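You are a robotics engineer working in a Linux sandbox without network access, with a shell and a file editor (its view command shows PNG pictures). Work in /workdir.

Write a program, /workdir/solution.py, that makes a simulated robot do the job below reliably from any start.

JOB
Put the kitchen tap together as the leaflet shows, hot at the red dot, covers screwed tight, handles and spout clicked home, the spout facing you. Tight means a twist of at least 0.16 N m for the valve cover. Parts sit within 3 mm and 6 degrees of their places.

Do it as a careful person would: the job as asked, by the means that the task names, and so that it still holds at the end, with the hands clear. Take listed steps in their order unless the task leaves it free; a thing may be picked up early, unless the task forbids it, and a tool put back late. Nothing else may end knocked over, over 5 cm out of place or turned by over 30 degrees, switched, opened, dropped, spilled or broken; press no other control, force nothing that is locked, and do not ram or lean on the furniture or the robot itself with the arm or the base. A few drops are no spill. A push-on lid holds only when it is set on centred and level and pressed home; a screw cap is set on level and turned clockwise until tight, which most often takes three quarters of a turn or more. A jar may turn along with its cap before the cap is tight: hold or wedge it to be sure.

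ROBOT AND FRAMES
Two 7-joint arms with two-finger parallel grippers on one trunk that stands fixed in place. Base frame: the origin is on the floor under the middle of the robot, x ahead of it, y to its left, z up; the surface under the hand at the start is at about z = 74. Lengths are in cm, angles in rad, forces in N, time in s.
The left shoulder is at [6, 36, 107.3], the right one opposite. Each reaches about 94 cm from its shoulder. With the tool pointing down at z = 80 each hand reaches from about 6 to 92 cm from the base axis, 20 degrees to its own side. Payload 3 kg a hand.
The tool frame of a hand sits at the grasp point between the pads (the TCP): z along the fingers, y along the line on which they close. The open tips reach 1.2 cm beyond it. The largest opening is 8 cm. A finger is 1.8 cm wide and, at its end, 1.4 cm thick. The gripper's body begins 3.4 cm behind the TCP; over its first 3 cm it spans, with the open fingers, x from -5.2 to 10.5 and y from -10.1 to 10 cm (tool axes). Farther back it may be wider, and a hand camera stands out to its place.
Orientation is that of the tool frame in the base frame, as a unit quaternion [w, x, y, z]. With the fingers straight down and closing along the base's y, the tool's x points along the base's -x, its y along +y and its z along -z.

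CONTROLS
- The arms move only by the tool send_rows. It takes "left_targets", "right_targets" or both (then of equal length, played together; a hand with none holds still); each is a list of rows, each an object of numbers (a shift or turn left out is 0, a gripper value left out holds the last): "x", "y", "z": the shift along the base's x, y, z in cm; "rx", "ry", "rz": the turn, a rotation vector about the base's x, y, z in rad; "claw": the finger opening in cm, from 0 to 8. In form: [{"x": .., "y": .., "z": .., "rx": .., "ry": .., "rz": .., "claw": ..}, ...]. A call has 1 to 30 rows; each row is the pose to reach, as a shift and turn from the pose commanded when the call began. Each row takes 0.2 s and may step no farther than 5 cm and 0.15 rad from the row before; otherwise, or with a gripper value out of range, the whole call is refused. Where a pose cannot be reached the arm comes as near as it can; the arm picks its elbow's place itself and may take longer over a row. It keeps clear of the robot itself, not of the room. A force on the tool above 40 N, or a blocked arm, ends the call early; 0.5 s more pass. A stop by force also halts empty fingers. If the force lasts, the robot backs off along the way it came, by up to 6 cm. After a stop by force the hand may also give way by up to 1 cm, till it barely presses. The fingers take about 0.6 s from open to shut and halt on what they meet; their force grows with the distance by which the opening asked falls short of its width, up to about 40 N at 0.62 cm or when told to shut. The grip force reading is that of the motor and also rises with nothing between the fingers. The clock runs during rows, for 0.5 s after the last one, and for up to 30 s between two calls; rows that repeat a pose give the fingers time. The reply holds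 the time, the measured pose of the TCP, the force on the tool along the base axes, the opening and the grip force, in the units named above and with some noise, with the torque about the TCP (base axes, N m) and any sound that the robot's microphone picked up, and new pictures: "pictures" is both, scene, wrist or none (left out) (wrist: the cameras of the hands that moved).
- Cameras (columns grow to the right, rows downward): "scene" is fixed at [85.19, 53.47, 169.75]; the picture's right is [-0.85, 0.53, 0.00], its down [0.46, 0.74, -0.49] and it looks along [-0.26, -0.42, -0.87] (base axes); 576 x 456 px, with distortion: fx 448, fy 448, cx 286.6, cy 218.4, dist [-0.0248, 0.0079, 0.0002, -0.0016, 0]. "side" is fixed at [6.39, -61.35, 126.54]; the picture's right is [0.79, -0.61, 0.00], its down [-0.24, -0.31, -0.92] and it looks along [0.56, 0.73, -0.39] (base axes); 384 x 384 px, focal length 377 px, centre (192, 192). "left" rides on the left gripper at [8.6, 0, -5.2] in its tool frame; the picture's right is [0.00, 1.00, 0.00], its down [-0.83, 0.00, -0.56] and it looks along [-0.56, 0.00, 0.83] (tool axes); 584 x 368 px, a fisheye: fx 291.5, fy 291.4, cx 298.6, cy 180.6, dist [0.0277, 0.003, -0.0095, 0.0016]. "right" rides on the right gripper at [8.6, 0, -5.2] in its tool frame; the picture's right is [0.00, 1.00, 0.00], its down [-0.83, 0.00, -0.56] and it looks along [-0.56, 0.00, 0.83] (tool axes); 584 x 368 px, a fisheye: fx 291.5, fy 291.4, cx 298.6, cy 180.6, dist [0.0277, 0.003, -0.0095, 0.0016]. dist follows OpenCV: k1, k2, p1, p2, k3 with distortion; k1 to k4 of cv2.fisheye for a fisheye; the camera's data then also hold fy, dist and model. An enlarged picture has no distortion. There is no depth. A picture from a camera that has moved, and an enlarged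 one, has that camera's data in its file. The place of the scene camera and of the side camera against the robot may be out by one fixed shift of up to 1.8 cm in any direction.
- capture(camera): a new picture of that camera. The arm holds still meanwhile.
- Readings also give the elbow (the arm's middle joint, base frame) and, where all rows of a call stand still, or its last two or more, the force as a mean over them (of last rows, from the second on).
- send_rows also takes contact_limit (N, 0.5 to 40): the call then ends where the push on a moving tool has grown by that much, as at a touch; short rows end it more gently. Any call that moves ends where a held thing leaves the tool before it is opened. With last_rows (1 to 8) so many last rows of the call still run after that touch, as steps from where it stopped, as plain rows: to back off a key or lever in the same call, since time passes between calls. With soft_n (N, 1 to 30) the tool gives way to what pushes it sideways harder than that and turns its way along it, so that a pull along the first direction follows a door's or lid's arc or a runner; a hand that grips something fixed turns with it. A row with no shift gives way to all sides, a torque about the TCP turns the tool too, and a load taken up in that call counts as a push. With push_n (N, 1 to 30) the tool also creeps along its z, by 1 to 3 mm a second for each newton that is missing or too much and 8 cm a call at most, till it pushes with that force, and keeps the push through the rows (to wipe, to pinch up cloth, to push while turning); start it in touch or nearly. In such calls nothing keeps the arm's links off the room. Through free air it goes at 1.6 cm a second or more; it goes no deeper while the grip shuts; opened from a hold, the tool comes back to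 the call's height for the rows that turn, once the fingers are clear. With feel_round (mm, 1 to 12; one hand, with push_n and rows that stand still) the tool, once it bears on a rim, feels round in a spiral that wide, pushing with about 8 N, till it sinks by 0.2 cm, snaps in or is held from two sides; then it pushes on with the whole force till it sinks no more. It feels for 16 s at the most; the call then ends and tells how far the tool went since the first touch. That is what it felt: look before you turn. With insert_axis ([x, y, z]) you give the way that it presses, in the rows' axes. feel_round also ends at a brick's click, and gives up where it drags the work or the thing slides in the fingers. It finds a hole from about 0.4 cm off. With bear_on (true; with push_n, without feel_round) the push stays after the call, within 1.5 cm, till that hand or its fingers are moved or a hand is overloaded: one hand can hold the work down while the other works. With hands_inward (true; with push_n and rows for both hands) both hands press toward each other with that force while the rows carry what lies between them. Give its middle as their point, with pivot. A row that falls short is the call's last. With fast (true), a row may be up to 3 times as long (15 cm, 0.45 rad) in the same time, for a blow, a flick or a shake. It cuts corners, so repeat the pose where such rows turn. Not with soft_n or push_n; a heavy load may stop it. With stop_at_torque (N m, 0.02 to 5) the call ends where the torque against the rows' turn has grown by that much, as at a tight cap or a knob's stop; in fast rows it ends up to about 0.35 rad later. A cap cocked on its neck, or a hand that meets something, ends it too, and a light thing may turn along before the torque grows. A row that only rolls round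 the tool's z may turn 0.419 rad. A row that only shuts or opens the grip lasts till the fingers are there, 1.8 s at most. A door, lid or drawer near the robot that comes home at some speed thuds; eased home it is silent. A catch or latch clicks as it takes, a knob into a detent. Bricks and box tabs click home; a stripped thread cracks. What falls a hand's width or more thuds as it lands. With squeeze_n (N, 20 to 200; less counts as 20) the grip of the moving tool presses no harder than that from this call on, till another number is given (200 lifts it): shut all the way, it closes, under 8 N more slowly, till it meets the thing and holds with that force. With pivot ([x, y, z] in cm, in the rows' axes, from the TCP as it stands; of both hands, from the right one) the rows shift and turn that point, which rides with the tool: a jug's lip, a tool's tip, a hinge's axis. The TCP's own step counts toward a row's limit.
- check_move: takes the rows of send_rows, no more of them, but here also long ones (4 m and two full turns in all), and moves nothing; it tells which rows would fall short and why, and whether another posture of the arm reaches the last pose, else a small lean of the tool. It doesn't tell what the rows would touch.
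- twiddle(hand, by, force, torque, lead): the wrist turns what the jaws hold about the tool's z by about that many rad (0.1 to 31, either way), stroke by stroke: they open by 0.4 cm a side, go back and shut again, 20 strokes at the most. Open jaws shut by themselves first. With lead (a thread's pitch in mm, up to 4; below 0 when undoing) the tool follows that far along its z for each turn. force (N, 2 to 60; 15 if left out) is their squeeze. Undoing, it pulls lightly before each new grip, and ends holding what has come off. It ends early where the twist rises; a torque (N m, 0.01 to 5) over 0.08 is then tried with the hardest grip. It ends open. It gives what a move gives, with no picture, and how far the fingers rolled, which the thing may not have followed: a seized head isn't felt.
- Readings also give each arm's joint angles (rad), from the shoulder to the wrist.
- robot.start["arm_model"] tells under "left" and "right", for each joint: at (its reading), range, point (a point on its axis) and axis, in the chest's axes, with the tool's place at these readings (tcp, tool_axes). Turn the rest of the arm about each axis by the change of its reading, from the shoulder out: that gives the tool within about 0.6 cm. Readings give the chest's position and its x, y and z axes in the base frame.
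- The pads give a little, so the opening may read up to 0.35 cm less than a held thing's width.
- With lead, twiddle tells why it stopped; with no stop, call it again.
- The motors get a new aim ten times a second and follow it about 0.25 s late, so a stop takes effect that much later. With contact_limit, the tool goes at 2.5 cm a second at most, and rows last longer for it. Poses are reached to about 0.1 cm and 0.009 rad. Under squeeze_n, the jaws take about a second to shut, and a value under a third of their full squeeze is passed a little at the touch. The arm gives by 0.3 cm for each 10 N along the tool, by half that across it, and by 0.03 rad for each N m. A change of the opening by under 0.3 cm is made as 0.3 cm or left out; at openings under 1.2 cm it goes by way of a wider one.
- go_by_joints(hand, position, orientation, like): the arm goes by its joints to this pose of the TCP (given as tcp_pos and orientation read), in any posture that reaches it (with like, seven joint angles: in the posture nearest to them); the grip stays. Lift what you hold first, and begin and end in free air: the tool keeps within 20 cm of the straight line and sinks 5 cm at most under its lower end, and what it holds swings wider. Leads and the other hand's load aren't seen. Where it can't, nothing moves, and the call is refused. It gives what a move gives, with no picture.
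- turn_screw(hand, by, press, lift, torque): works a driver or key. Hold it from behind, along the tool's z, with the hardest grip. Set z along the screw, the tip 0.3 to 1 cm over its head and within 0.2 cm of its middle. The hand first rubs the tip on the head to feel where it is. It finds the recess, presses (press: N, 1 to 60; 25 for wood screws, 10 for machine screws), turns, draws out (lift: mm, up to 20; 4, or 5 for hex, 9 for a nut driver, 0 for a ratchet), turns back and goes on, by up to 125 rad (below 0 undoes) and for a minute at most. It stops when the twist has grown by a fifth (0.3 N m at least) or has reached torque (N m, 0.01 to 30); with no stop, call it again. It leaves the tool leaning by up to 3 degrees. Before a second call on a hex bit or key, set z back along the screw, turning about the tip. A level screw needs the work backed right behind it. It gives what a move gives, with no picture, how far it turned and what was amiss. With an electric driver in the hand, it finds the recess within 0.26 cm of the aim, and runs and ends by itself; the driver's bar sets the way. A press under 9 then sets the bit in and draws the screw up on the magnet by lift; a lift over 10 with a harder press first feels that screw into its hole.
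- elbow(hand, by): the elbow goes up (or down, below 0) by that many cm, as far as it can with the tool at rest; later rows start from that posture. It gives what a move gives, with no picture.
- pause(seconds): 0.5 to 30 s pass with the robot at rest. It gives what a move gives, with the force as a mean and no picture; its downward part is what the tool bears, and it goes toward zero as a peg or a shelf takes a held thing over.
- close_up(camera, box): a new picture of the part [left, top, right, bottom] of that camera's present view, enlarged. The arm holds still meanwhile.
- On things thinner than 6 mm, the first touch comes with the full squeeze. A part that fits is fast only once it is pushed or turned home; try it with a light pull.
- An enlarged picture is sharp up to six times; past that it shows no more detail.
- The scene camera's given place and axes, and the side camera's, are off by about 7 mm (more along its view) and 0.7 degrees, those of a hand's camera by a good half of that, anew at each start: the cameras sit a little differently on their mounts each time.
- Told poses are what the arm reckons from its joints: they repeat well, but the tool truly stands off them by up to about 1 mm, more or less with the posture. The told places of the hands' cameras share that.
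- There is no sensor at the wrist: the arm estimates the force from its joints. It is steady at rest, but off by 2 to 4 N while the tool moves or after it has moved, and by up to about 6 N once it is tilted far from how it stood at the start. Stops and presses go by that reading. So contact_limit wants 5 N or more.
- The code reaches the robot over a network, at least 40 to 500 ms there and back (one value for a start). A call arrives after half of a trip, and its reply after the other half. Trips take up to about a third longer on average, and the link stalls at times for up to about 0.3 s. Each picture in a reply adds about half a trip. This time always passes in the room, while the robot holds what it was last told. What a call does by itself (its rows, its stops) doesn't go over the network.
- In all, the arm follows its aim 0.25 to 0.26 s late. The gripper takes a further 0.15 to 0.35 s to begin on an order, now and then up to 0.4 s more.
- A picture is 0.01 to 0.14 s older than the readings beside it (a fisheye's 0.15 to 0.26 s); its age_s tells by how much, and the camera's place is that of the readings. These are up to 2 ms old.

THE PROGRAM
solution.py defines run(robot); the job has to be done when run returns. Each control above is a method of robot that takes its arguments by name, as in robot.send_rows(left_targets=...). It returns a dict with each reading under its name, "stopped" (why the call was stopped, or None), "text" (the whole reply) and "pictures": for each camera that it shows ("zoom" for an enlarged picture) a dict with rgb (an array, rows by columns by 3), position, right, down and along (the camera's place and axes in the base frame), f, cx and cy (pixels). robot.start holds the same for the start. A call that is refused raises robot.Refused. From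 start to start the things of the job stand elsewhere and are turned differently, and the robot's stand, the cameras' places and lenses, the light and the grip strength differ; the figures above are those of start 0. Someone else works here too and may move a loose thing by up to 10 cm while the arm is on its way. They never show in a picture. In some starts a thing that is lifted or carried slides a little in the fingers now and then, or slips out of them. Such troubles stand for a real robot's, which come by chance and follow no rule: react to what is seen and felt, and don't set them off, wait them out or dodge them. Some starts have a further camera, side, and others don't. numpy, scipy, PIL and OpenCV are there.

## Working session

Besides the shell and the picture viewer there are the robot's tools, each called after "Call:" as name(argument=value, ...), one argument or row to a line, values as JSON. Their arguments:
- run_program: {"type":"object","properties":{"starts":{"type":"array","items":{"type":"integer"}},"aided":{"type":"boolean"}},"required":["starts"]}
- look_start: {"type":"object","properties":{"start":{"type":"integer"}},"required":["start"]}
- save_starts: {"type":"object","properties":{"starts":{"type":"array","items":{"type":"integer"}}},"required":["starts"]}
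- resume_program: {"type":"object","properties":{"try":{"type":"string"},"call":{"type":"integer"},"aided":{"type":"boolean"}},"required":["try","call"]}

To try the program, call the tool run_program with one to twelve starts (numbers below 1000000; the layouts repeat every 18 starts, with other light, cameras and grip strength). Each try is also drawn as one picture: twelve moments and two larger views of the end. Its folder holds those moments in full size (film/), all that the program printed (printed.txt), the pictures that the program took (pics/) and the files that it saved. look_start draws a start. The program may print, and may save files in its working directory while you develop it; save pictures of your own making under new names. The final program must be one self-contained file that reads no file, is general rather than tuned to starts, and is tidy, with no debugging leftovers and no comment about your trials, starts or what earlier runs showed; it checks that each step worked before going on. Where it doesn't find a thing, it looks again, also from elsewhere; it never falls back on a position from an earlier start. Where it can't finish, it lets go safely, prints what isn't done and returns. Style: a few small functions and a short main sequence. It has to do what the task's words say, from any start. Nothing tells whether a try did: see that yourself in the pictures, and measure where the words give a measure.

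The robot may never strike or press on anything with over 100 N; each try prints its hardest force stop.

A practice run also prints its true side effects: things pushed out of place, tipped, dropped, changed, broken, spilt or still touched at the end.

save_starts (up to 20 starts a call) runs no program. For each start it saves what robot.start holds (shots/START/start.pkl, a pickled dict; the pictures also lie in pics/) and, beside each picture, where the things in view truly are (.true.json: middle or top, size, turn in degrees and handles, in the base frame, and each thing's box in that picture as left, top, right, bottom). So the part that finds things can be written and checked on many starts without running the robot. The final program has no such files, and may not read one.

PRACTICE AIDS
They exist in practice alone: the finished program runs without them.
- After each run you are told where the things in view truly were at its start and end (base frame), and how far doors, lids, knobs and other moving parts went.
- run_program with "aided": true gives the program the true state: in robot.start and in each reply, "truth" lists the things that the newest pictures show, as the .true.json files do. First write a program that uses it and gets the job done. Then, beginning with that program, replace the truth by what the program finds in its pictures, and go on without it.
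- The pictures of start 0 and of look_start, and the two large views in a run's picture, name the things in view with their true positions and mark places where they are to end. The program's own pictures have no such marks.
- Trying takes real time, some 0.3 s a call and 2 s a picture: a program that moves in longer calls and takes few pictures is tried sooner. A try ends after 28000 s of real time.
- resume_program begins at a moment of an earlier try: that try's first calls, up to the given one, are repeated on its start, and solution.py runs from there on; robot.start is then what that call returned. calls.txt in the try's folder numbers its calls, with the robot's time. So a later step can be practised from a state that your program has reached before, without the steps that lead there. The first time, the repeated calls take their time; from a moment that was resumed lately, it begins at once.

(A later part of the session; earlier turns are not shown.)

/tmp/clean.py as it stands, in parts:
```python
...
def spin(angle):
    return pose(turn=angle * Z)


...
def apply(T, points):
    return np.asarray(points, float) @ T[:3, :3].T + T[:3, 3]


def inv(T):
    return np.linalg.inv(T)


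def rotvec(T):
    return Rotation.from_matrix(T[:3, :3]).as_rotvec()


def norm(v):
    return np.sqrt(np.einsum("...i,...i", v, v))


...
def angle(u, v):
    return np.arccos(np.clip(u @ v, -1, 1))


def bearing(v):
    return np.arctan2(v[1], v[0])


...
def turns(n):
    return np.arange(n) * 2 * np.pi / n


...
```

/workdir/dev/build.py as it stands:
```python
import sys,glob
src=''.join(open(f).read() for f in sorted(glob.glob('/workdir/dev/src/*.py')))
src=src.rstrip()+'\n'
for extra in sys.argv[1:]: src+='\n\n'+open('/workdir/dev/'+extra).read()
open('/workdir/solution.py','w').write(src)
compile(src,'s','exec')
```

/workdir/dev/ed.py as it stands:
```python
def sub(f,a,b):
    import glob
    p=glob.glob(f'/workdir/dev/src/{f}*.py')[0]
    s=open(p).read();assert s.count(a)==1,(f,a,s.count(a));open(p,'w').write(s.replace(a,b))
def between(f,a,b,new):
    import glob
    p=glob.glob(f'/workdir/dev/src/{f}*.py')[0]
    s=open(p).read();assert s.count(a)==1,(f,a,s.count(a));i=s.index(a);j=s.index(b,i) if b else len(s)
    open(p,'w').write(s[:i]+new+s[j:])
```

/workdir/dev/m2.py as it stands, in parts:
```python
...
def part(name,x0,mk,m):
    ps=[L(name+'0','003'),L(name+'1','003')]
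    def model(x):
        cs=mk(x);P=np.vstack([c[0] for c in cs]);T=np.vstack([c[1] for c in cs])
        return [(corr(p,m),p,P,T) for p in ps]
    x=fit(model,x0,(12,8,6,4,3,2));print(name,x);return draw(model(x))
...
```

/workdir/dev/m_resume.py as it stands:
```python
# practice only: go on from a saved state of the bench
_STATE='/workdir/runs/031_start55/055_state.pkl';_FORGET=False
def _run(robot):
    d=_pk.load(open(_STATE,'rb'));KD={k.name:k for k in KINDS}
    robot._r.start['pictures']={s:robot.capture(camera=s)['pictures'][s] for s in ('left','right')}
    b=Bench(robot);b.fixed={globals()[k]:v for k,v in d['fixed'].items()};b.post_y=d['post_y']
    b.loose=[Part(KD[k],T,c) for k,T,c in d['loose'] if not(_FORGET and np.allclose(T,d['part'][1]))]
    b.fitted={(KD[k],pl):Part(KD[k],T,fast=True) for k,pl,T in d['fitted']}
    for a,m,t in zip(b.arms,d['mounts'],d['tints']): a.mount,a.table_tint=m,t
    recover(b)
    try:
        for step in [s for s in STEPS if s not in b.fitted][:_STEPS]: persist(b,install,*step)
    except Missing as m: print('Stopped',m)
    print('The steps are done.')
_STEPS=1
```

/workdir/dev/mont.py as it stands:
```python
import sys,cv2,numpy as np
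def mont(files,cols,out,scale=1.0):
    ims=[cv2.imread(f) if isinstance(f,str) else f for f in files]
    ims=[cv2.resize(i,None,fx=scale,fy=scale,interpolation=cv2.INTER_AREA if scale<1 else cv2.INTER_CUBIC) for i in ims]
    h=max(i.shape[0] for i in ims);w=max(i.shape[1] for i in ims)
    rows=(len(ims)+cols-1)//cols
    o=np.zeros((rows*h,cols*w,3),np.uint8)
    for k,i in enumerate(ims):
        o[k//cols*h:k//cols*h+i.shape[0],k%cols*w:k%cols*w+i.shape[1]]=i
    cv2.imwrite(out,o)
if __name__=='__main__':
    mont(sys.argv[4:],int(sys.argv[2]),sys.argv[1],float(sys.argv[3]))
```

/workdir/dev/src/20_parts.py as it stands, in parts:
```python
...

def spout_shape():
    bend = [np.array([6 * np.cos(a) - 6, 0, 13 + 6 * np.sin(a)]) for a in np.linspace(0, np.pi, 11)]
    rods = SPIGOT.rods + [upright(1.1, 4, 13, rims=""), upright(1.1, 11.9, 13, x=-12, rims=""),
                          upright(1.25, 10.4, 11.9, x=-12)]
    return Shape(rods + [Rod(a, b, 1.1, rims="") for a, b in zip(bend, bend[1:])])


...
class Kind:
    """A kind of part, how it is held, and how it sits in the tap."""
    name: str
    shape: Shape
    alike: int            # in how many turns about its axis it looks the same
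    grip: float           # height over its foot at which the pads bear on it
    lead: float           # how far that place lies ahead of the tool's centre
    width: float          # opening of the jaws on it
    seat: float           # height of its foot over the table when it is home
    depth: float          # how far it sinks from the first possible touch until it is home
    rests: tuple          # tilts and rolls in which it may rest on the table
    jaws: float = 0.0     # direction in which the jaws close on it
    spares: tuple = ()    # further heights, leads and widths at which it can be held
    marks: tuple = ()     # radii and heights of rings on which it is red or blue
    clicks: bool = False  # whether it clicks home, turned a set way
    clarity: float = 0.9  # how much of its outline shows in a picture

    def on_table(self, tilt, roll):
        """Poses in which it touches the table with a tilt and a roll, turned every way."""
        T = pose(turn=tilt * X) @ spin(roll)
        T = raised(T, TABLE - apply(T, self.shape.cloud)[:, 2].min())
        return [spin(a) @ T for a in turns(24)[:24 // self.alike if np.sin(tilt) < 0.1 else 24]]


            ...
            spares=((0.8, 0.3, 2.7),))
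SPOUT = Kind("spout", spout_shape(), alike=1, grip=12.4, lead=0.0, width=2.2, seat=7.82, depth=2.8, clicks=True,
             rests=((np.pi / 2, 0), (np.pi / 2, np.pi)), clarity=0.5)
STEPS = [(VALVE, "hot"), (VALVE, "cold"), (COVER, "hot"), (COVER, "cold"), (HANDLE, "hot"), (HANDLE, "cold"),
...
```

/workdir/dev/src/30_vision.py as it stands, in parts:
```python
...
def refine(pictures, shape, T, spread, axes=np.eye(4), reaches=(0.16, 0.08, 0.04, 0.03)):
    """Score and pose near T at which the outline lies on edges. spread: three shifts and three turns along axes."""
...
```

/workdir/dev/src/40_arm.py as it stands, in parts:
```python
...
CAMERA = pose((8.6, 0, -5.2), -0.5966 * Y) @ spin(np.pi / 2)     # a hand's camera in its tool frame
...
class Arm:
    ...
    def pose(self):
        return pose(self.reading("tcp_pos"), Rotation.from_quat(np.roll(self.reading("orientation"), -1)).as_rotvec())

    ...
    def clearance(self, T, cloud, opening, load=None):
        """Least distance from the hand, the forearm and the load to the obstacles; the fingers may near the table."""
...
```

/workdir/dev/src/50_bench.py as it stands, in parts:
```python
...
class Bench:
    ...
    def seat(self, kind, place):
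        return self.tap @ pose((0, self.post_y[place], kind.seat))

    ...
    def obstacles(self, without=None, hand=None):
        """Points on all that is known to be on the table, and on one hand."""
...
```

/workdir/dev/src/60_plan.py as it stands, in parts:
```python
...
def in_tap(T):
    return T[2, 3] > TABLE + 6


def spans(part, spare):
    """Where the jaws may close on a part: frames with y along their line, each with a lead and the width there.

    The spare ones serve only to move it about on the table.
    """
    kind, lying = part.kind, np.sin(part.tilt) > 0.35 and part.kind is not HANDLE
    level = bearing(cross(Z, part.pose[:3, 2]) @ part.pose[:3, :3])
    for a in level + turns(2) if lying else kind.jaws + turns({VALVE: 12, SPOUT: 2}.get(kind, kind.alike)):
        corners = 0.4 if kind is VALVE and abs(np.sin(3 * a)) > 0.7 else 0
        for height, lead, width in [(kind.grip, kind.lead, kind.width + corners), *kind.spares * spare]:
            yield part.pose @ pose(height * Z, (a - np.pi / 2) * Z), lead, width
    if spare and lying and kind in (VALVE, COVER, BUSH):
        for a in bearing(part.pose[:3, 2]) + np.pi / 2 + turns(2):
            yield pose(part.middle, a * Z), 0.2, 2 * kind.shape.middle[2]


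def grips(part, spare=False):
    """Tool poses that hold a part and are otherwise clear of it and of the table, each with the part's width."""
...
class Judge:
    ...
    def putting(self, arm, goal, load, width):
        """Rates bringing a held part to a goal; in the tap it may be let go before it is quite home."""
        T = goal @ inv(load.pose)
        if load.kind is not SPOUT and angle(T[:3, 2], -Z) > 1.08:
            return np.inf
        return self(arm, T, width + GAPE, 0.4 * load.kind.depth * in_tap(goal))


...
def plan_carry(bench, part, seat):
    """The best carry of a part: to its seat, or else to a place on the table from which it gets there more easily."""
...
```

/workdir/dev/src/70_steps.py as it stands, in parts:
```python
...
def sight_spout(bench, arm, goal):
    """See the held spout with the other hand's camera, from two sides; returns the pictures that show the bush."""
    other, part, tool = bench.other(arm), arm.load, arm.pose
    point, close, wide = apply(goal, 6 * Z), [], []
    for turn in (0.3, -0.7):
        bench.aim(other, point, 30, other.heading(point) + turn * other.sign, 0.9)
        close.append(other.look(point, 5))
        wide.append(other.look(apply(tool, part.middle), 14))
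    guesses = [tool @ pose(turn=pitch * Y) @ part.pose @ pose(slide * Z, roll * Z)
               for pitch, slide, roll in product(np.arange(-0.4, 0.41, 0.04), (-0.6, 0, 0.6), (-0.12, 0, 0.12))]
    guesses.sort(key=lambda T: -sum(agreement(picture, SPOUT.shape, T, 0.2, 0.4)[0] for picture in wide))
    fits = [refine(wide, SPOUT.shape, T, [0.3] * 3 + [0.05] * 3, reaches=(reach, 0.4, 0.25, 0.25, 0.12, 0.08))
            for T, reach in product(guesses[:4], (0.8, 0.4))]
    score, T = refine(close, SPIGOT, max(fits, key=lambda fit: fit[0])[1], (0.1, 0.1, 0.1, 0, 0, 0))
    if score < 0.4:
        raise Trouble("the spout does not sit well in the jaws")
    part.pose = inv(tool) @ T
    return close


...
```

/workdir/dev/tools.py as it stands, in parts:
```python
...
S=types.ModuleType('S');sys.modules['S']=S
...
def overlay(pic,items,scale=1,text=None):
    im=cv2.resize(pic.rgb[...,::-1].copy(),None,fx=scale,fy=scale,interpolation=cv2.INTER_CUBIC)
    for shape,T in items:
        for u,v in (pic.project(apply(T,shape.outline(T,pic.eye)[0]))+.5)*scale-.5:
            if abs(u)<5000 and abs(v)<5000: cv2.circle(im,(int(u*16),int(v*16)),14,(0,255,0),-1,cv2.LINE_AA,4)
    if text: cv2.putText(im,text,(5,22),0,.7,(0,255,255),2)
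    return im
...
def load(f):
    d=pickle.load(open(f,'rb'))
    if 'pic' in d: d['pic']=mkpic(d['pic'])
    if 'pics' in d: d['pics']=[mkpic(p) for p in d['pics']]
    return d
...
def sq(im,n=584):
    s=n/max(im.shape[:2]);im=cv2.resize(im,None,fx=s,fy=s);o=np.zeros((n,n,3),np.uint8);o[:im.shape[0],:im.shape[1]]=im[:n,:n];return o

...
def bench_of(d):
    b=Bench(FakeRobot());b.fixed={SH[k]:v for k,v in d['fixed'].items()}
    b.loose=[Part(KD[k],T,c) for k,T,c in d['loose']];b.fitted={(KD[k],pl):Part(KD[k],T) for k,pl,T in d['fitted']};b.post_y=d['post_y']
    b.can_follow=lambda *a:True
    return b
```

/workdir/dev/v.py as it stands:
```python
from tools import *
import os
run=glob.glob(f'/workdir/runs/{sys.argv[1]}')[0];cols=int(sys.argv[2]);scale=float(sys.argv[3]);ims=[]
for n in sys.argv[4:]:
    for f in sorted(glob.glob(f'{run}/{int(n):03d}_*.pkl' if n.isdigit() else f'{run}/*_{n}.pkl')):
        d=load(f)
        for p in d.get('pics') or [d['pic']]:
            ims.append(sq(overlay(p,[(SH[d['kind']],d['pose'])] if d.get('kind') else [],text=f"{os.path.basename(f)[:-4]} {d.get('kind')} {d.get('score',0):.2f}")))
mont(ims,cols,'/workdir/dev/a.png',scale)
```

```bash
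cd /workdir/dev; cat > t26.py <<'E'
from tools import *
for f in sorted(glob.glob('/workdir/runs/031*/*_plan.pkl')+glob.glob('/workdir/runs/026*/*_plan.pkl')):
    d=load(f)
    if d['part'][0]!='spout': continue
    b=bench_of(d);part=[p for p in b.loose if p.kind is SPOUT][0]
    c=plan_carry(b,part,b.seat(SPOUT,'middle'))
    if c is None: print(f[14:25],None);continue
    put=c.goal@inv(part.pose)@c.take;cl=b.obstacles(without=part)
    print(f[14:25],c.arm.side,in_tap(c.goal),'take tilt',round(angle(c.take[:3,2],-Z),2),'put tilt',round(angle(put[:3,2],-Z),2),'cam z',round((put@CAMERA)[2,3],1),'room',round(c.arm.clearance(put,cl,3.6),2),round(c.arm.clearance(c.take,cl,3.6),2),'cost',round(c.cost,2))
E
python3 t26.py
```

```text
026_start41 right True take tilt 0.7 put tilt 0.87 cam z 91.0 room 0.0 1.68 cost 6.13
026_start42 right True take tilt 0.7 put tilt 0.87 cam z 91.0 room 0.0 1.68 cost 6.27
026_start43 right True take tilt 0.7 put tilt 0.87 cam z 91.0 room 0.0 1.68 cost 6.35
026_start44 right True take tilt 0.7 put tilt 0.87 cam z 91.0 room 0.0 1.68 cost 6.23
026_start45 right True take tilt 0.44 put tilt 1.13 cam z 104.2 room 1.12 1.04 cost 6.35
026_start46 right True take tilt 0.7 put tilt 0.87 cam z 91.0 room 0.0 1.68 cost 6.22
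026_start47 right True take tilt 0.7 put tilt 0.87 cam z 91.0 room 0.0 1.68 cost 6.26
026_start48 right True take tilt 0.7 put tilt 0.87 cam z 91.0 room 0.0 1.68 cost 6.06
026_start49 right True take tilt 0.7 put tilt 0.87 cam z 91.0 room 0.0 1.68 cost 6.18
026_start50 right True take tilt 0.44 put tilt 1.13 cam z 104.2 room 1.12 1.04 cost 6.37
026_start51 right True take tilt 0.7 put tilt 0.87 cam z 91.0 room 0.0 1.68 cost 6.07
026_start52 right True take tilt 0.7 put tilt 0.87 cam z 91.0 room 0.0 1.68 cost 5.99
031_start53 right True take tilt 0.7 put tilt 0.87 cam z 91.0 room 0.0 1.68 cost 6.12
031_start54 right True take tilt 0.7 put tilt 0.87 cam z 91.0 room 0.0 1.68 cost 6.26
031_start56 right True take tilt 0.7 put tilt 0.87 cam z 91.0 room 0.0 1.68 cost 6.0
031_start57 right True take tilt 0.7 put tilt 0.87 cam z 91.0 room 0.0 1.68 cost 6.03
031_start59 right True take tilt 0.7 put tilt 0.87 cam z 91.0 room 0.0 1.68 cost 6.13
031_start60 right True take tilt 0.7 put tilt 0.87 cam z 91.0 room 0.0 1.68 cost 6.25
031_start61 right True take tilt 0.7 put tilt 0.87 cam z 91.0 room 0.0 1.68 cost 6.3
031_start62 right True take tilt 0.7 put tilt 0.87 cam z 91.0 room 0.0 1.68 cost 6.24
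031_start63 right True take tilt 0.44 put tilt 1.13 cam z 104.2 room 1.12 1.04 cost 6.34
031_start64 right True take tilt 0.7 put tilt 0.87 cam z 91.0 room 0.0 1.68 cost 6.26
```

```bash
cd /workdir/dev; cat > t27.py <<'E'
from tools import *
ims=[]
for run in sorted(glob.glob('/workdir/runs/031*')+glob.glob('/workdir/runs/026*')):
    fs=[load(f) for f in sorted(glob.glob(run+'/*_fit.pkl'))[-20:]];fs=[d for d in fs if d['who']=='sight_spout' or d['who']=='<listcomp>']
    fs=[d for d in fs if d['kind']=='spout']
    if not fs: continue
    d=max(fs,key=lambda d:d['score']);T=d['pose'];pics=d['pics'];m=apply(T,SPOUT.shape.middle)
    U=pose(T[:3,3]);s,U=refine(pics,SPOUT.shape,U,[.3]*3+[0]*3,reaches=(.4,.25,.12,.08))
    print(run[14:],'fit',round(d['score'],2),np.degrees(rotvec(T)).round(1),'upright',round(s,2),'headings',[round(bearing(m-p.eye),2) for p in pics],[round(norm(m-p.eye)) for p in pics])
    if '62' in run: ims=[sq(overlay(p,[(SPOUT.shape,U)])) for p in pics]
mont(ims,2,'/workdir/dev/a.png',1.3)
E
python3 t27.py
```

```text
026_start41 fit 0.56 [-1.   0.3  0.2] upright 0.49 headings [np.float64(-0.91), np.float64(-1.46)] [21, 24]
026_start42 fit 0.65 [-1.3 -0.5 -2.8] upright 0.5 headings [np.float64(-0.8), np.float64(-1.38)] [20, 23]
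026_start43 fit 0.6 [-1.5 -0.7 -0.3] upright 0.49 headings [np.float64(-0.78), np.float64(-1.35)] [21, 23]
026_start44 fit 0.59 [-1.7  0.6  1.9] upright 0.5 headings [np.float64(-0.93), np.float64(-1.48)] [22, 25]
026_start45 fit 0.58 [-1.3 -0.4  0.2] upright 0.52 headings [np.float64(-0.95), np.float64(-1.5)] [22, 24]
026_start46 fit 0.6 [-1.3 -0.   0.8] upright 0.49 headings [np.float64(-0.79), np.float64(-1.37)] [22, 24]
026_start47 fit 0.58 [-1.4 -0.5  0.6] upright 0.5 headings [np.float64(-0.74), np.float64(-1.32)] [21, 23]
026_start48 fit 0.54 [-1.1 -0.4  0.4] upright 0.49 headings [np.float64(-0.92), np.float64(-1.48)] [22, 24]
026_start49 fit 0.6 [-1.8 -0.1  1.3] upright 0.5 headings [np.float64(-0.73), np.float64(-1.3)] [20, 23]
026_start50 fit 0.51 [-1.   0.7  0.1] upright 0.37 headings [np.float64(-1.05), np.float64(-1.59)] [21, 24]
026_start51 fit 0.6 [-1.1  0.1  0.2] upright 0.51 headings [np.float64(-0.83), np.float64(-1.4)] [20, 23]
026_start52 fit 0.59 [-1.3 -0.4 -0.4] upright 0.52 headings [np.float64(-0.91), np.float64(-1.46)] [22, 25]
031_start53 fit 0.56 [-1.6  0.2  1.2] upright 0.46 headings [np.float64(-0.94), np.float64(-1.49)] [22, 24]
031_start54 fit 0.65 [-1.4 -0.2 -4.8] upright 0.44 headings [np.float64(-0.69), np.float64(-1.29)] [20, 23]
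031_start56 fit 0.6 [-1.8 -0.   0.9] upright 0.48 headings [np.float64(-0.68), np.float64(-1.52)] [21, 25]
031_start57 fit 0.59 [-1.6 -0.5  0. ] upright 0.48 headings [np.float64(-0.89), np.float64(-1.45)] [20, 23]
031_start59 fit 0.58 [-1.5  0.5  0. ] upright 0.45 headings [np.float64(-0.9), np.float64(-1.44)] [21, 24]
031_start60 fit 0.61 [-2.   0.1 -2.5] upright 0.39 headings [np.float64(-0.83), np.float64(-1.4)] [22, 24]
031_start61 fit 0.64 [-1.   0.3  0.4] upright 0.54 headings [np.float64(-0.78), np.float64(-1.35)] [21, 23]
031_start62 fit 0.61 [-3.1  0.2 -6.1] upright 0.36 headings [np.float64(-0.96), np.float64(-1.53)] [21, 24]
031_start63 fit 0.55 [-1.6  0.4  0.9] upright 0.46 headings [np.float64(-0.93), np.float64(-1.48)] [22, 24]
031_start64 fit 0.58 [-1.6 -0.1  0.7] upright 0.49 headings [np.float64(-0.8), np.float64(-1.37)] [22, 24]
```

View /workdir/dev/a.png

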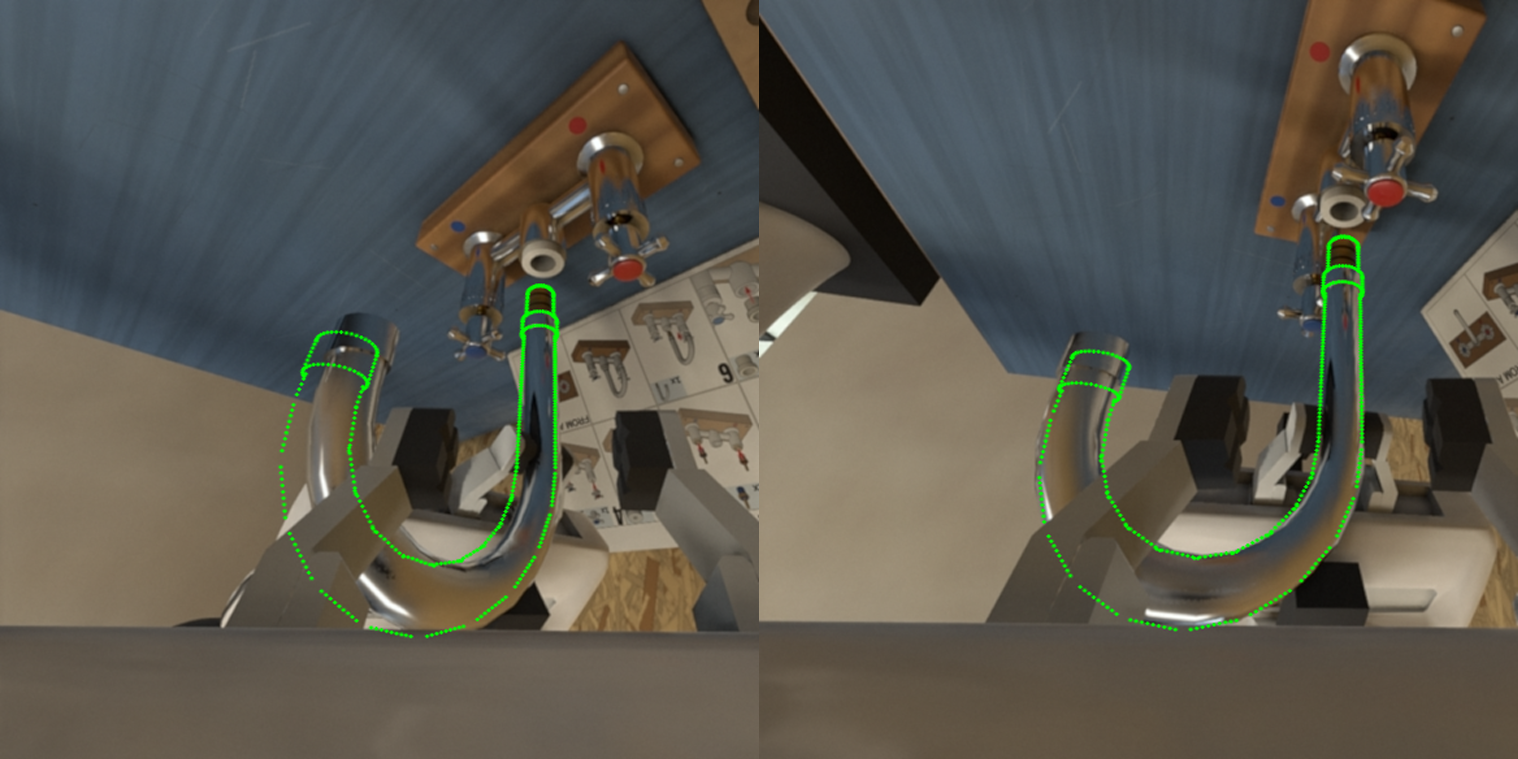

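```bash
cd /workdir/dev; python3 - <<'E'
from ed import *
sub('60','''        """Rates bringing a held part to a goal; in the tap it may be let go before it is quite home."""''','''        """Rates bringing a held part to a goal; one that does not click may be let go before it is quite home."""''')
sub('60','0.4 * load.kind.depth * in_tap(goal))','0.4 * load.kind.depth * (in_tap(goal) and not load.kind.clicks))')
E
python3 t26.py | cut -c1-110; grep -n -A22 "def turn_home" src_bak_029/70_steps.py; grep -n -B2 -A25 "def make_fast" src_bak_029/70_steps.py; cat m_turn.py
```

```text
026_start41 right True take tilt 0.44 put tilt 1.13 cam z 104.2 room 1.12 1.04 cost 6.5
026_start42 right True take tilt 0.44 put tilt 1.13 cam z 104.2 room 1.12 1.04 cost 6.57
026_start43 None
026_start44 right True take tilt 0.44 put tilt 1.13 cam z 104.2 room 1.12 1.04 cost 6.52
026_start45 right True take tilt 0.44 put tilt 1.13 cam z 104.2 room 1.12 1.04 cost 6.41
026_start46 None
026_start47 right True take tilt 0.44 put tilt 1.13 cam z 104.2 room 1.12 1.04 cost 6.63
026_start48 right True take tilt 0.44 put tilt 1.13 cam z 104.2 room 1.12 1.04 cost 6.52
026_start49 right False take tilt 0.0 put tilt 0.0 cam z 80.6 room 4.75 4.75 cost -0.22
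026_start50 right True take tilt 0.44 put tilt 1.13 cam z 104.2 room 1.12 1.04 cost 6.43
026_start51 None
026_start52 right True take tilt 0.44 put tilt 1.13 cam z 104.2 room 1.12 1.04 cost 6.53
031_start53 right True take tilt 0.44 put tilt 1.13 cam z 104.2 room 1.12 1.04 cost 6.51
031_start54 right False take tilt 0.0 put tilt 0.0 cam z 80.6 room 4.75 4.75 cost -0.22
031_start56 right True take tilt 0.44 put tilt 1.13 cam z 104.2 room 1.12 1.04 cost 6.54
031_start57 right True take tilt 0.44 put tilt 1.13 cam z 104.2 room 1.12 1.04 cost 6.62
031_start59 right True take tilt 0.44 put tilt 1.13 cam z 104.2 room 1.12 1.04 cost 6.5
031_start60 right True take tilt 0.44 put tilt 1.13 cam z 104.2 room 1.12 1.04 cost 6.56
031_start61 None
031_start62 right True take tilt 0.44 put tilt 1.13 cam z 104.2 room 1.12 1.04 cost 6.53
031_start63 right True take tilt 0.44 put tilt 1.13 cam z 104.2 room 1.12 1.04 cost 6.4
031_start64 None
271:def turn_home(bench, part, seen):
272-    """Take hold of a part where it was seen, turn it the right way and press it down."""
273-    poses = [T for T, _ in grips(Part(part.kind, seen))]
274-    arm, T = approach(bench, part, poses, part.kind.width + GAPE, 0)
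275-    arm.shut()
276-    home = part.pose @ inv(seen) @ T
277-    arm.follow(arm.route([arm.pose, raised(home, T[2, 3] - home[2, 3])], turn=0.03), stop_at_torque=0.6)
278-    push(arm, raised(arm.pose, home[2, 3] - T[2, 3]), 2.2, 35)
279-    part.fast = part.fast or arm.clicks > 0
280-    let_go(arm)
281-
282-
283-def make_fast(bench, kind, place):
284-    """Screw, press or turn a part home, until it is seen to be there."""
285-    part = bench.fitted[kind, place]
286-    for _ in range(4):
287-        seen = inspect(bench, part)
288-        if seen is None:
289-            del bench.fitted[kind, place]
290-            raise Trouble(f"the {kind.name} is not in its place")
291-        home = part.fast and abs(seen[2, 3] - part.pose[2, 3]) < 0.25
292-        if kind.clicks and abs(rotvec(seen @ inv(part.pose))[2]) > 0.07 or kind is SPOUT and not home:
293-            turn_home(bench, part, seen)
281-
282-
283:def make_fast(bench, kind, place):
284-    """Screw, press or turn a part home, until it is seen to be there."""
285-    part = bench.fitted[kind, place]
286-    for _ in range(4):
287-        seen = inspect(bench, part)
288-        if seen is None:
289-            del bench.fitted[kind, place]
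290-            raise Trouble(f"the {kind.name} is not in its place")
291-        home = part.fast and abs(seen[2, 3] - part.pose[2, 3]) < 0.25
292-        if kind.clicks and abs(rotvec(seen @ inv(part.pose))[2]) > 0.07 or kind is SPOUT and not home:
293-            turn_home(bench, part, seen)
294-        elif home:
295-            part.pose[:3, :3] = seen[:3, :3]
296-            return
297-        elif kind is COVER:
298-            screw_tight(bench, part)
299-        else:
300-            press_home(bench, part)
301-    raise Missing(f"the {kind.name} does not go home")
302-
303-
304-# ---------------------------------------------------------------- the job
305-
306-def recover(bench):
307-    """Put down what is still held, get the hands clear and look at the place again."""
308-    for arm in bench.arms:
def _run(robot):
    robot._r.start['pictures']={s:robot.capture(camera=s)['pictures'][s] for s in ('left','right')}
    arm=Arm(robot,'right');arm.gape=3.6;let_go(arm)
    S=pose((64.5,9.05,81.82),np.radians(12)*Z);c=pose(S[:3,3])
    T=S@pose((-6,0,19.2))@DOWN
    arm.move(raised(arm.pose,12),raised(T,10));arm.move(T,step=.5,contact_limit=9);arm.shut();start=arm.pose
    print(arm.reading('opening'),arm.reading('torque'),arm.reading('ft_force'))
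    for k in range(1,9):
        stop=arm.follow([c@spin(-.026*k)@inv(c)@start]*2,contact_limit=8)
        print(k,round(np.degrees(rotvec(arm.pose@inv(start))[2]),1),arm.reading('torque'),arm.reading('ft_force'),arm.reply['stopped'])
        if stop: break
    arm.open(3.6);arm.back_off();robot.capture(camera='scene')
```

```bash
cd /workdir/dev; cat > t28.py <<'E'
from tools import *
old=S.spans
d=load([f for f in sorted(glob.glob('/workdir/runs/031_start62/*_plan.pkl'))][-1])
for bend in (0,.16,.3,.47,.6):
    def spans(part,spare):
        for a in turns(2): yield part.pose@pose((-6,0,13),-bend*Y)@pose(6*X,(a-np.pi/2)*Z),0,2.2
    S.spans=spans
    b=bench_of(d);part=[p for p in b.loose if p.kind is SPOUT][0];goal=b.seat(SPOUT,'middle');cl=b.obstacles(without=part);arm=b.arms[1];out=[]
    for take,w in grips(part):
        put=goal@inv(part.pose)@take
        if angle(put[:3,2],-Z)<1.3: out.append((round(angle(take[:3,2],-Z),2),round(angle(put[:3,2],-Z),2),'up' if (put@CAMERA)[2,3]>put[2,3]+3 else 'down',round(arm.clearance(take,cl,3.6),1),round(arm.clearance(put,cl,3.6),1)))
    print(bend,[tuple(float(x) if not isinstance(x,str) else x for x in o) for o in out])
E
python3 t28.py
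```

```text
0 [(0.7, 0.87, 'up', -2.0, 3.5), (0.61, 0.96, 'up', -1.0, 2.9), (0.52, 1.05, 'up', 0.0, 2.3), (0.44, 1.13, 'up', 1.0, 1.7), (0.35, 1.22, 'up', 2.0, 1.2), (0.35, 1.22, 'down', 4.0, 0.0), (0.44, 1.13, 'down', 3.5, 0.0), (0.52, 1.05, 'down', 2.9, 0.0), (0.61, 0.96, 'down', 2.3, 0.0), (0.7, 0.87, 'down', 1.7, 0.2)]
0.16 [(0.7, 0.88, 'up', -2.0, 4.2), (0.61, 0.97, 'up', -1.0, 3.6), (0.52, 1.05, 'up', 0.0, 3.1), (0.44, 1.14, 'up', 1.0, 2.5), (0.35, 1.23, 'up', 2.0, 2.0), (0.35, 1.23, 'down', 4.0, 0.0), (0.44, 1.14, 'down', 3.5, 0.0), (0.52, 1.05, 'down', 2.9, 0.0), (0.61, 0.97, 'down', 2.3, 0.0), (0.7, 0.88, 'down', 1.7, 0.8)]
0.3 [(0.7, 0.91, 'up', -2.0, 4.8), (0.61, 0.99, 'up', -1.0, 4.2), (0.52, 1.07, 'up', 0.0, 3.7), (0.44, 1.16, 'up', 1.0, 3.1), (0.35, 1.24, 'up', 2.0, 2.6), (0.35, 1.24, 'down', 4.0, 0.0), (0.44, 1.16, 'down', 3.5, 0.0), (0.52, 1.07, 'down', 2.9, 0.0), (0.61, 0.99, 'down', 2.3, 0.4), (0.7, 0.91, 'down', 1.7, 1.4)]
0.47 [(0.7, 0.96, 'up', -2.0, 5.5), (0.61, 1.03, 'up', -1.0, 5.0), (0.52, 1.11, 'up', 0.0, 4.5), (0.44, 1.18, 'up', 1.0, 3.9), (0.35, 1.26, 'up', 2.0, 3.5), (0.35, 1.26, 'down', 4.0, 0.3), (0.44, 1.18, 'down', 3.5, 0.6), (0.52, 1.11, 'down', 2.9, 0.9), (0.61, 1.03, 'down', 2.3, 1.4), (0.7, 0.96, 'down', 1.7, 2.2)]
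0.6 [(0.7, 1.01, 'up', -2.0, 6.1), (0.61, 1.08, 'up', -1.0, 5.6), (0.52, 1.15, 'up', 0.0, 5.1), (0.44, 1.21, 'up', 1.0, 4.6), (0.35, 1.28, 'up', 2.0, 4.2), (0.35, 1.28, 'down', 4.0, 0.6), (0.44, 1.21, 'down', 3.5, 1.5), (0.52, 1.15, 'down', 2.9, 2.0), (0.61, 1.08, 'down', 2.3, 2.4), (0.7, 1.01, 'down', 1.7, 3.1)]
```

```bash
cd /workdir/dev; python3 - <<'E'
from ed import *
sub('20','''def spout_shape():
    bend = [np.array([6 * np.cos(a) - 6, 0, 13 + 6 * np.sin(a)]) for a in np.linspace(0, np.pi, 11)]
''','''def round_the_bend(a):
    """Takes the top of the spout's straight part along its bend by an angle."""
    return pose((-6, 0, 13), -a * Y) @ pose((6, 0, -13))


def spout_shape():
    bend = [apply(round_the_bend(a), 13 * Z) for a in np.linspace(0, np.pi, 11)]
''')
sub('20','''    spares: tuple = ()    #''','''    bend: float = 0.0     # how far round its bend the jaws take it
    spares: tuple = ()    #''')
sub('20','''alike=1, grip=12.4, lead=0.0, width=2.2, seat=7.82, depth=2.8, clicks=True,
             rests=((np.pi / 2, 0), (np.pi / 2, np.pi)), clarity=0.5)''','''alike=1, grip=13.0, lead=0.0, width=2.2, seat=7.82, depth=2.8, clicks=True,
             rests=((np.pi / 2, 0), (np.pi / 2, np.pi)), bend=0.4, clarity=0.5)''')
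sub('60','''            yield part.pose @ pose(height * Z, (a - np.pi / 2) * Z), lead, width''','''            yield part.pose @ round_the_bend(kind.bend) @ pose(height * Z, (a - np.pi / 2) * Z), lead, width''')
sub('70','''    guesses = [tool @ pose(turn=pitch * Y) @ part.pose @ pose(slide * Z, roll * Z)
               for pitch, slide, roll in product(np.arange(-0.4, 0.41, 0.04), (-0.6, 0, 0.6), (-0.12, 0, 0.12))]
''','''    slides = [round_the_bend(SPOUT.bend) @ spin(roll) @ round_the_bend(slide - SPOUT.bend)
              for slide, roll in product(np.arange(-0.16, 0.17, 0.08), (-0.12, 0, 0.12))]
    guesses = [tool @ pose(turn=a * Y) @ part.pose @ slide for a in np.arange(-0.4, 0.41, 0.04) for slide in slides]
''')
E
python3 t26.py | cut -c1-110; ls ../runs/031_start62/*plan.pkl | tail -1; sed -i "s#^_STATE='[^']*'#_STATE='$(ls /workdir/runs/031_start62/*plan.pkl | tail -1)'#" m_resume.py; python3 build.py dbg.py m_resume.py
```

```text
026_start41 right True take tilt 0.7 put tilt 0.94 cam z 94.2 room 1.83 1.68 cost 5.39
026_start42 right True take tilt 0.7 put tilt 0.94 cam z 94.2 room 1.83 1.68 cost 5.66
026_start43 right True take tilt 0.7 put tilt 0.94 cam z 94.2 room 1.83 1.68 cost 5.3
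026_start44 right True take tilt 0.7 put tilt 0.94 cam z 94.2 room 1.83 1.68 cost 5.3
026_start45 right True take tilt 0.7 put tilt 0.94 cam z 94.2 room 1.83 1.68 cost 5.41
026_start46 right True take tilt 0.7 put tilt 0.94 cam z 94.2 room 1.83 1.68 cost 5.3
026_start47 right True take tilt 0.7 put tilt 0.94 cam z 94.2 room 1.83 1.68 cost 5.77
026_start48 right True take tilt 0.7 put tilt 0.94 cam z 94.2 room 1.83 1.68 cost 5.3
026_start49 right True take tilt 0.7 put tilt 0.94 cam z 94.2 room 1.83 1.68 cost 5.29
026_start50 right True take tilt 0.7 put tilt 0.94 cam z 94.2 room 1.83 1.68 cost 5.35
026_start51 right True take tilt 0.7 put tilt 0.94 cam z 94.2 room 1.83 1.68 cost 5.29
026_start52 right True take tilt 0.44 put tilt 1.17 cam z 106.4 room 3.6 1.04 cost 6.92
031_start53 right True take tilt 0.7 put tilt 0.94 cam z 94.2 room 1.83 1.68 cost 5.3
031_start54 right True take tilt 0.7 put tilt 0.94 cam z 94.2 room 1.83 1.68 cost 5.29
031_start56 right True take tilt 0.7 put tilt 0.94 cam z 94.2 room 1.83 1.68 cost 5.29
031_start57 right True take tilt 0.7 put tilt 0.94 cam z 94.2 room 1.83 1.68 cost 5.29
031_start59 right True take tilt 0.7 put tilt 0.94 cam z 94.2 room 1.83 1.68 cost 5.42
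031_start60 right True take tilt 0.7 put tilt 0.94 cam z 94.2 room 1.83 1.68 cost 5.74
031_start61 right True take tilt 0.7 put tilt 0.94 cam z 94.2 room 1.83 1.68 cost 5.3
031_start62 right True take tilt 0.7 put tilt 0.94 cam z 94.2 room 1.83 1.68 cost 5.3
031_start63 right True take tilt 0.7 put tilt 0.94 cam z 94.2 room 1.83 1.68 cost 5.41
031_start64 right True take tilt 0.7 put tilt 0.94 cam z 94.2 room 1.83 1.68 cost 5.3
../runs/031_start62/104_plan.pkl
```

Call:
resume_program(
  try="031_start62",
  call=247,
)

```text
start 62: the program ran to its end; ended at 702 s after 35 calls; force stops 0; side effects: none; picture: runs/043_start62/film.png
truly, at the start (base frame, cm): hot tap valve middle [46.2, 27.8, 77.0], turned -15.0 degrees; cold tap valve middle [54.3, -3.3, 77.0], turned 62.0 degrees; spout bush middle [42.9, -7.9, 75.4], turned -141.0 degrees; valve cover middle [78.8, 18.7, 75.3], turned -74.0 degrees; hot tap handle middle [52.8, -19.6, 75.6], turned 133.0 degrees; valve cover middle [68.0, 42.3, 75.3], turned -90.0 degrees; cold tap handle middle [56.2, -31.3, 75.6], turned 94.0 degrees; tap spout middle [73.5, -27.5, 75.2], turned -133.0 degrees
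truly, at the end (base frame, cm): spout bush middle [64.5, -1.0, 83.3], turned 179.0 degrees; valve cover middle [64.5, -8.5, 85.1], turned -124.0 degrees; hot tap handle middle [64.5, 6.6, 88.6], turned -180.0 degrees; valve cover middle [64.5, 6.5, 85.1], turned -130.0 degrees; cold tap handle middle [64.6, -8.5, 88.6], turned 91.0 degrees; tap spout middle [58.5, -1.0, 91.9], turned -90.0 degrees
The steps are done.
```

```bash
cd /workdir/dev; cut -c1-150 ../runs/043_start62/log.txt; n=$(grep -m1 -o "fit [0-9]* sight_spout" ../runs/043_start62/log.txt | cut -d' ' -f2); python3 v.py 043_start62 2 .9 $n $((n+8))
```

```text
PLAN #8 spout  [ 68.7 -16.9  75.2  90. ] ('right', 2.2, array([ 67.7, -32.3,  75.6,   0.7,   0.2,  -1.3]), array([64. , -1.3, 97.2,  0.9, -0.3,  1.8])
   fit 2 check_place spout 0.5 [ 68.42 -16.82  75.25  90.   173.66]
   fit 3 check_place spout 0.51 [ 68.38 -16.68  75.25  90.   174.8 ]
   fit 4 sight_spout spout 0.62 [65.61 -1.24 87.69  4.79  1.05]
   fit 5 sight_spout spout 0.62 [65.62 -1.24 87.69  4.78  1.07]
   fit 6 sight_spout spout 0.62 [65.62 -1.24 87.69  4.81  1.08]
   fit 7 sight_spout spout 0.62 [65.62 -1.24 87.69  4.78  0.99]
   fit 8 sight_spout spout 0.61 [65.59 -1.23 87.68  4.57  1.57]
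   fit 9 sight_spout spout 0.56 [65.58 -1.21 87.71  4.87  3.25]
   fit 10 sight_spout spout 0.62 [65.62 -1.24 87.69  4.8   1.07]
   fit 11 sight_spout spout 0.62 [65.62 -1.24 87.69  4.8   1.05]
   fit 12 sight_spout SPIGOT 0.66 [65.55 -1.11 87.84  4.78  1.07]
  LOAD True 2.31 [ 0.23 -0.18  0.31] [ 0.03  0.02 -0.07] true-fit None
   fit 13 socket_shift FLANGE 0.89 [64.49 -0.86 81.8   0.    0.25]
  shift [-0.01  0.08  0.  ]
  push 8 left 0.27 off [-0.05  0.04] F [-1.8, 2.5, -3.3] True
  # 30 send_ro 690.9 heard: snap
  push 30 left 0.07 off [-0.05  0.03] F [-2.4, 4.4, -4.5] True
   fit 14 <genexpr> spout 0.47 [64.47 -0.98 81.8   0.    0.51]
   fit 15 <genexpr> spout 0.47 [64.46 -0.98 81.8   0.    0.52]
   fit 16 <genexpr> spout 0.39 [64.52 -0.96 82.05  0.    0.45]
   fit 17 <genexpr> spout 0.39 [64.52 -0.95 82.08  0.    0.49]
   fit 18 <genexpr> spout 0.46 [64.54 -0.94 81.72  0.    0.29]
  seen spout True (-0.02, 0)
The steps are done.
cpu 10
```

View /workdir/dev/a.png

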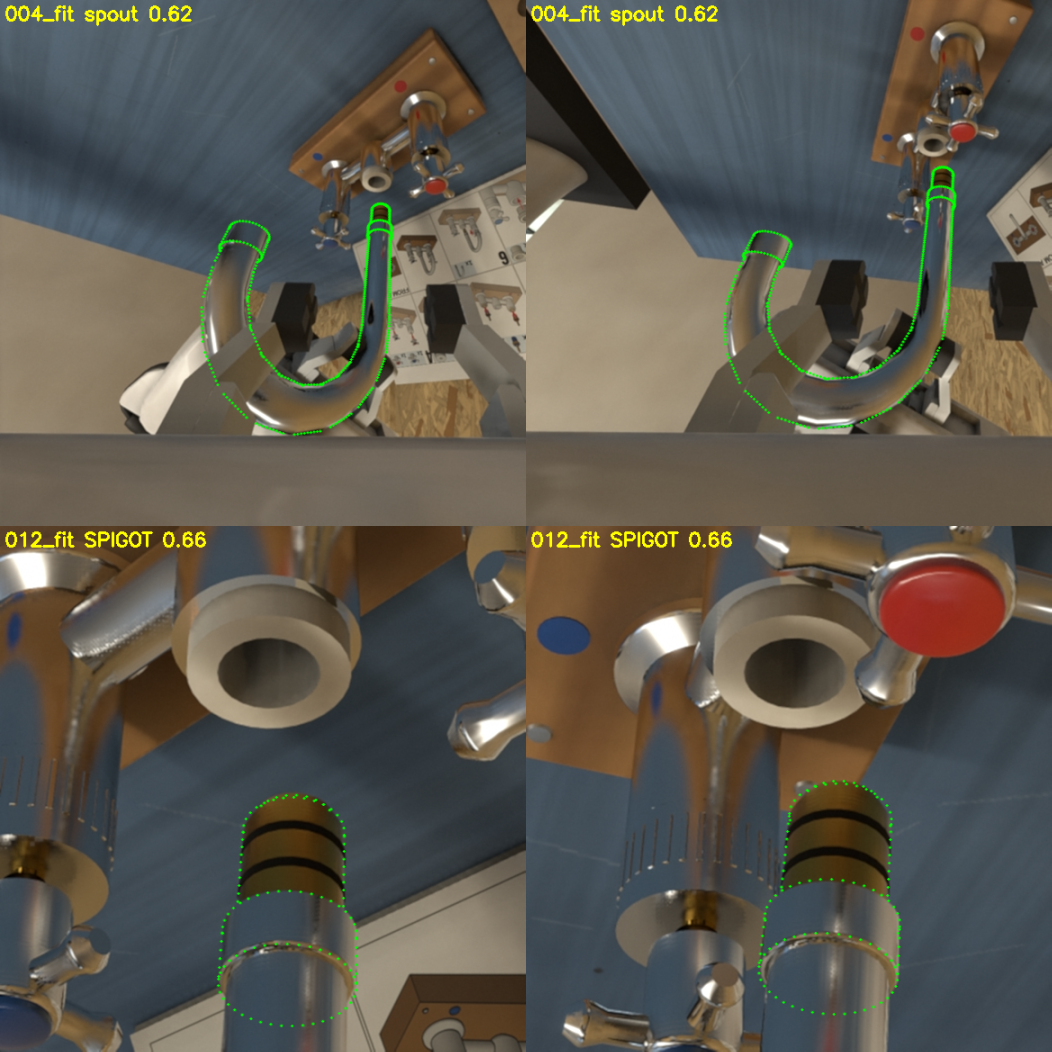

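```bash
cd /workdir/dev; echo 'SPOUT.bend=0.33' > m_b.py; python3 build.py dbg.py m_resume.py m_b.py
```

```text
(no output)
```

Call:
resume_program(
  try="031_start62",
  call=247,
)

```text
start 62: the program ran to its end; ended at 698 s after 35 calls; force stops 0; side effects: none; picture: runs/044_start62/film.png
truly, at the start (base frame, cm): hot tap valve middle [46.2, 27.8, 77.0], turned -15.0 degrees; cold tap valve middle [54.3, -3.3, 77.0], turned 62.0 degrees; spout bush middle [42.9, -7.9, 75.4], turned -141.0 degrees; valve cover middle [78.8, 18.7, 75.3], turned -74.0 degrees; hot tap handle middle [52.8, -19.6, 75.6], turned 133.0 degrees; valve cover middle [68.0, 42.3, 75.3], turned -90.0 degrees; cold tap handle middle [56.2, -31.3, 75.6], turned 94.0 degrees; tap spout middle [73.5, -27.5, 75.2], turned -133.0 degrees
truly, at the end (base frame, cm): spout bush middle [64.5, -0.9, 83.3], turned 180.0 degrees; valve cover middle [64.5, -8.5, 85.1], turned -124.0 degrees; hot tap handle middle [64.5, 6.6, 88.6], turned -180.0 degrees; valve cover middle [64.5, 6.5, 85.1], turned -130.0 degrees; cold tap handle middle [64.6, -8.5, 88.6], turned 91.0 degrees; tap spout middle [58.5, -1.0, 91.9], turned -89.0 degrees
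The steps are done.
```

```bash
cd /workdir/dev; echo 'SPOUT.bend=0.5' > m_b.py; python3 build.py dbg.py m_resume.py m_b.py
```

```text
(no output)
```

Call:
resume_program(
  try="031_start62",
  call=247,
)

```text
start 62: the program ran to its end; ended at 697 s after 35 calls; force stops 0; side effects: none; picture: runs/045_start62/film.png
truly, at the start (base frame, cm): hot tap valve middle [46.2, 27.8, 77.0], turned -15.0 degrees; cold tap valve middle [54.3, -3.3, 77.0], turned 62.0 degrees; spout bush middle [42.9, -7.9, 75.4], turned -141.0 degrees; valve cover middle [78.8, 18.7, 75.3], turned -74.0 degrees; hot tap handle middle [52.8, -19.6, 75.6], turned 133.0 degrees; valve cover middle [68.0, 42.3, 75.3], turned -90.0 degrees; cold tap handle middle [56.2, -31.3, 75.6], turned 94.0 degrees; tap spout middle [73.5, -27.5, 75.2], turned -133.0 degrees
truly, at the end (base frame, cm): spout bush middle [64.5, -0.9, 83.2], turned 180.0 degrees; valve cover middle [64.5, -8.5, 85.1], turned -124.0 degrees; hot tap handle middle [64.5, 6.6, 88.6], turned -180.0 degrees; valve cover middle [64.5, 6.5, 85.1], turned -130.0 degrees; cold tap handle middle [64.6, -8.5, 88.6], turned 91.0 degrees; tap spout middle [58.5, -1.0, 91.9], turned -90.0 degrees
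The steps are done.
```

```bash
cd /workdir/dev; grep -E "SPIGOT|LOAD|load|push|seen|snap" ../runs/04[45]_start62/log.txt | cut -c9-150
```

```text
044_start62/log.txt:   fit 12 sight_spout SPIGOT 0.63 [65.48 -0.59 87.94  4.11 -2.34]
044_start62/log.txt:  LOAD True 2.29 [-0.44 -0.26  0.78] [ 0.08  0.02 -0.02] true-fit None
044_start62/log.txt:  push 8 left 0.4 off [-0.01  0.03] F [-1.4, 3.3, -4.0] True
044_start62/log.txt:  # 30 send_ro 687.4 heard: snap
044_start62/log.txt:  push 30 left 0.01 off [-0.06 -0.07] F [-3.9, 1.1, -6.5] True
044_start62/log.txt:  seen spout True (-0.07, 1)
045_start62/log.txt:   fit 12 sight_spout SPIGOT 0.65 [65.26 -1.05 87.99  3.34  1.16]
045_start62/log.txt:  LOAD True 2.29 [ 0.02 -0.29  0.22] [ 0.01  0.03 -0.06] true-fit None
045_start62/log.txt:  push 8 left 0.3 off [-0.02  0.01] F [-1.0, 4.6, -4.7] True
045_start62/log.txt:  # 30 send_ro 686.7 heard: snap
045_start62/log.txt:  push 30 left 0.13 off [-0.09  0.11] F [-2.9, 5.0, -4.8] True
045_start62/log.txt:  seen spout True (-0.03, 0)
```

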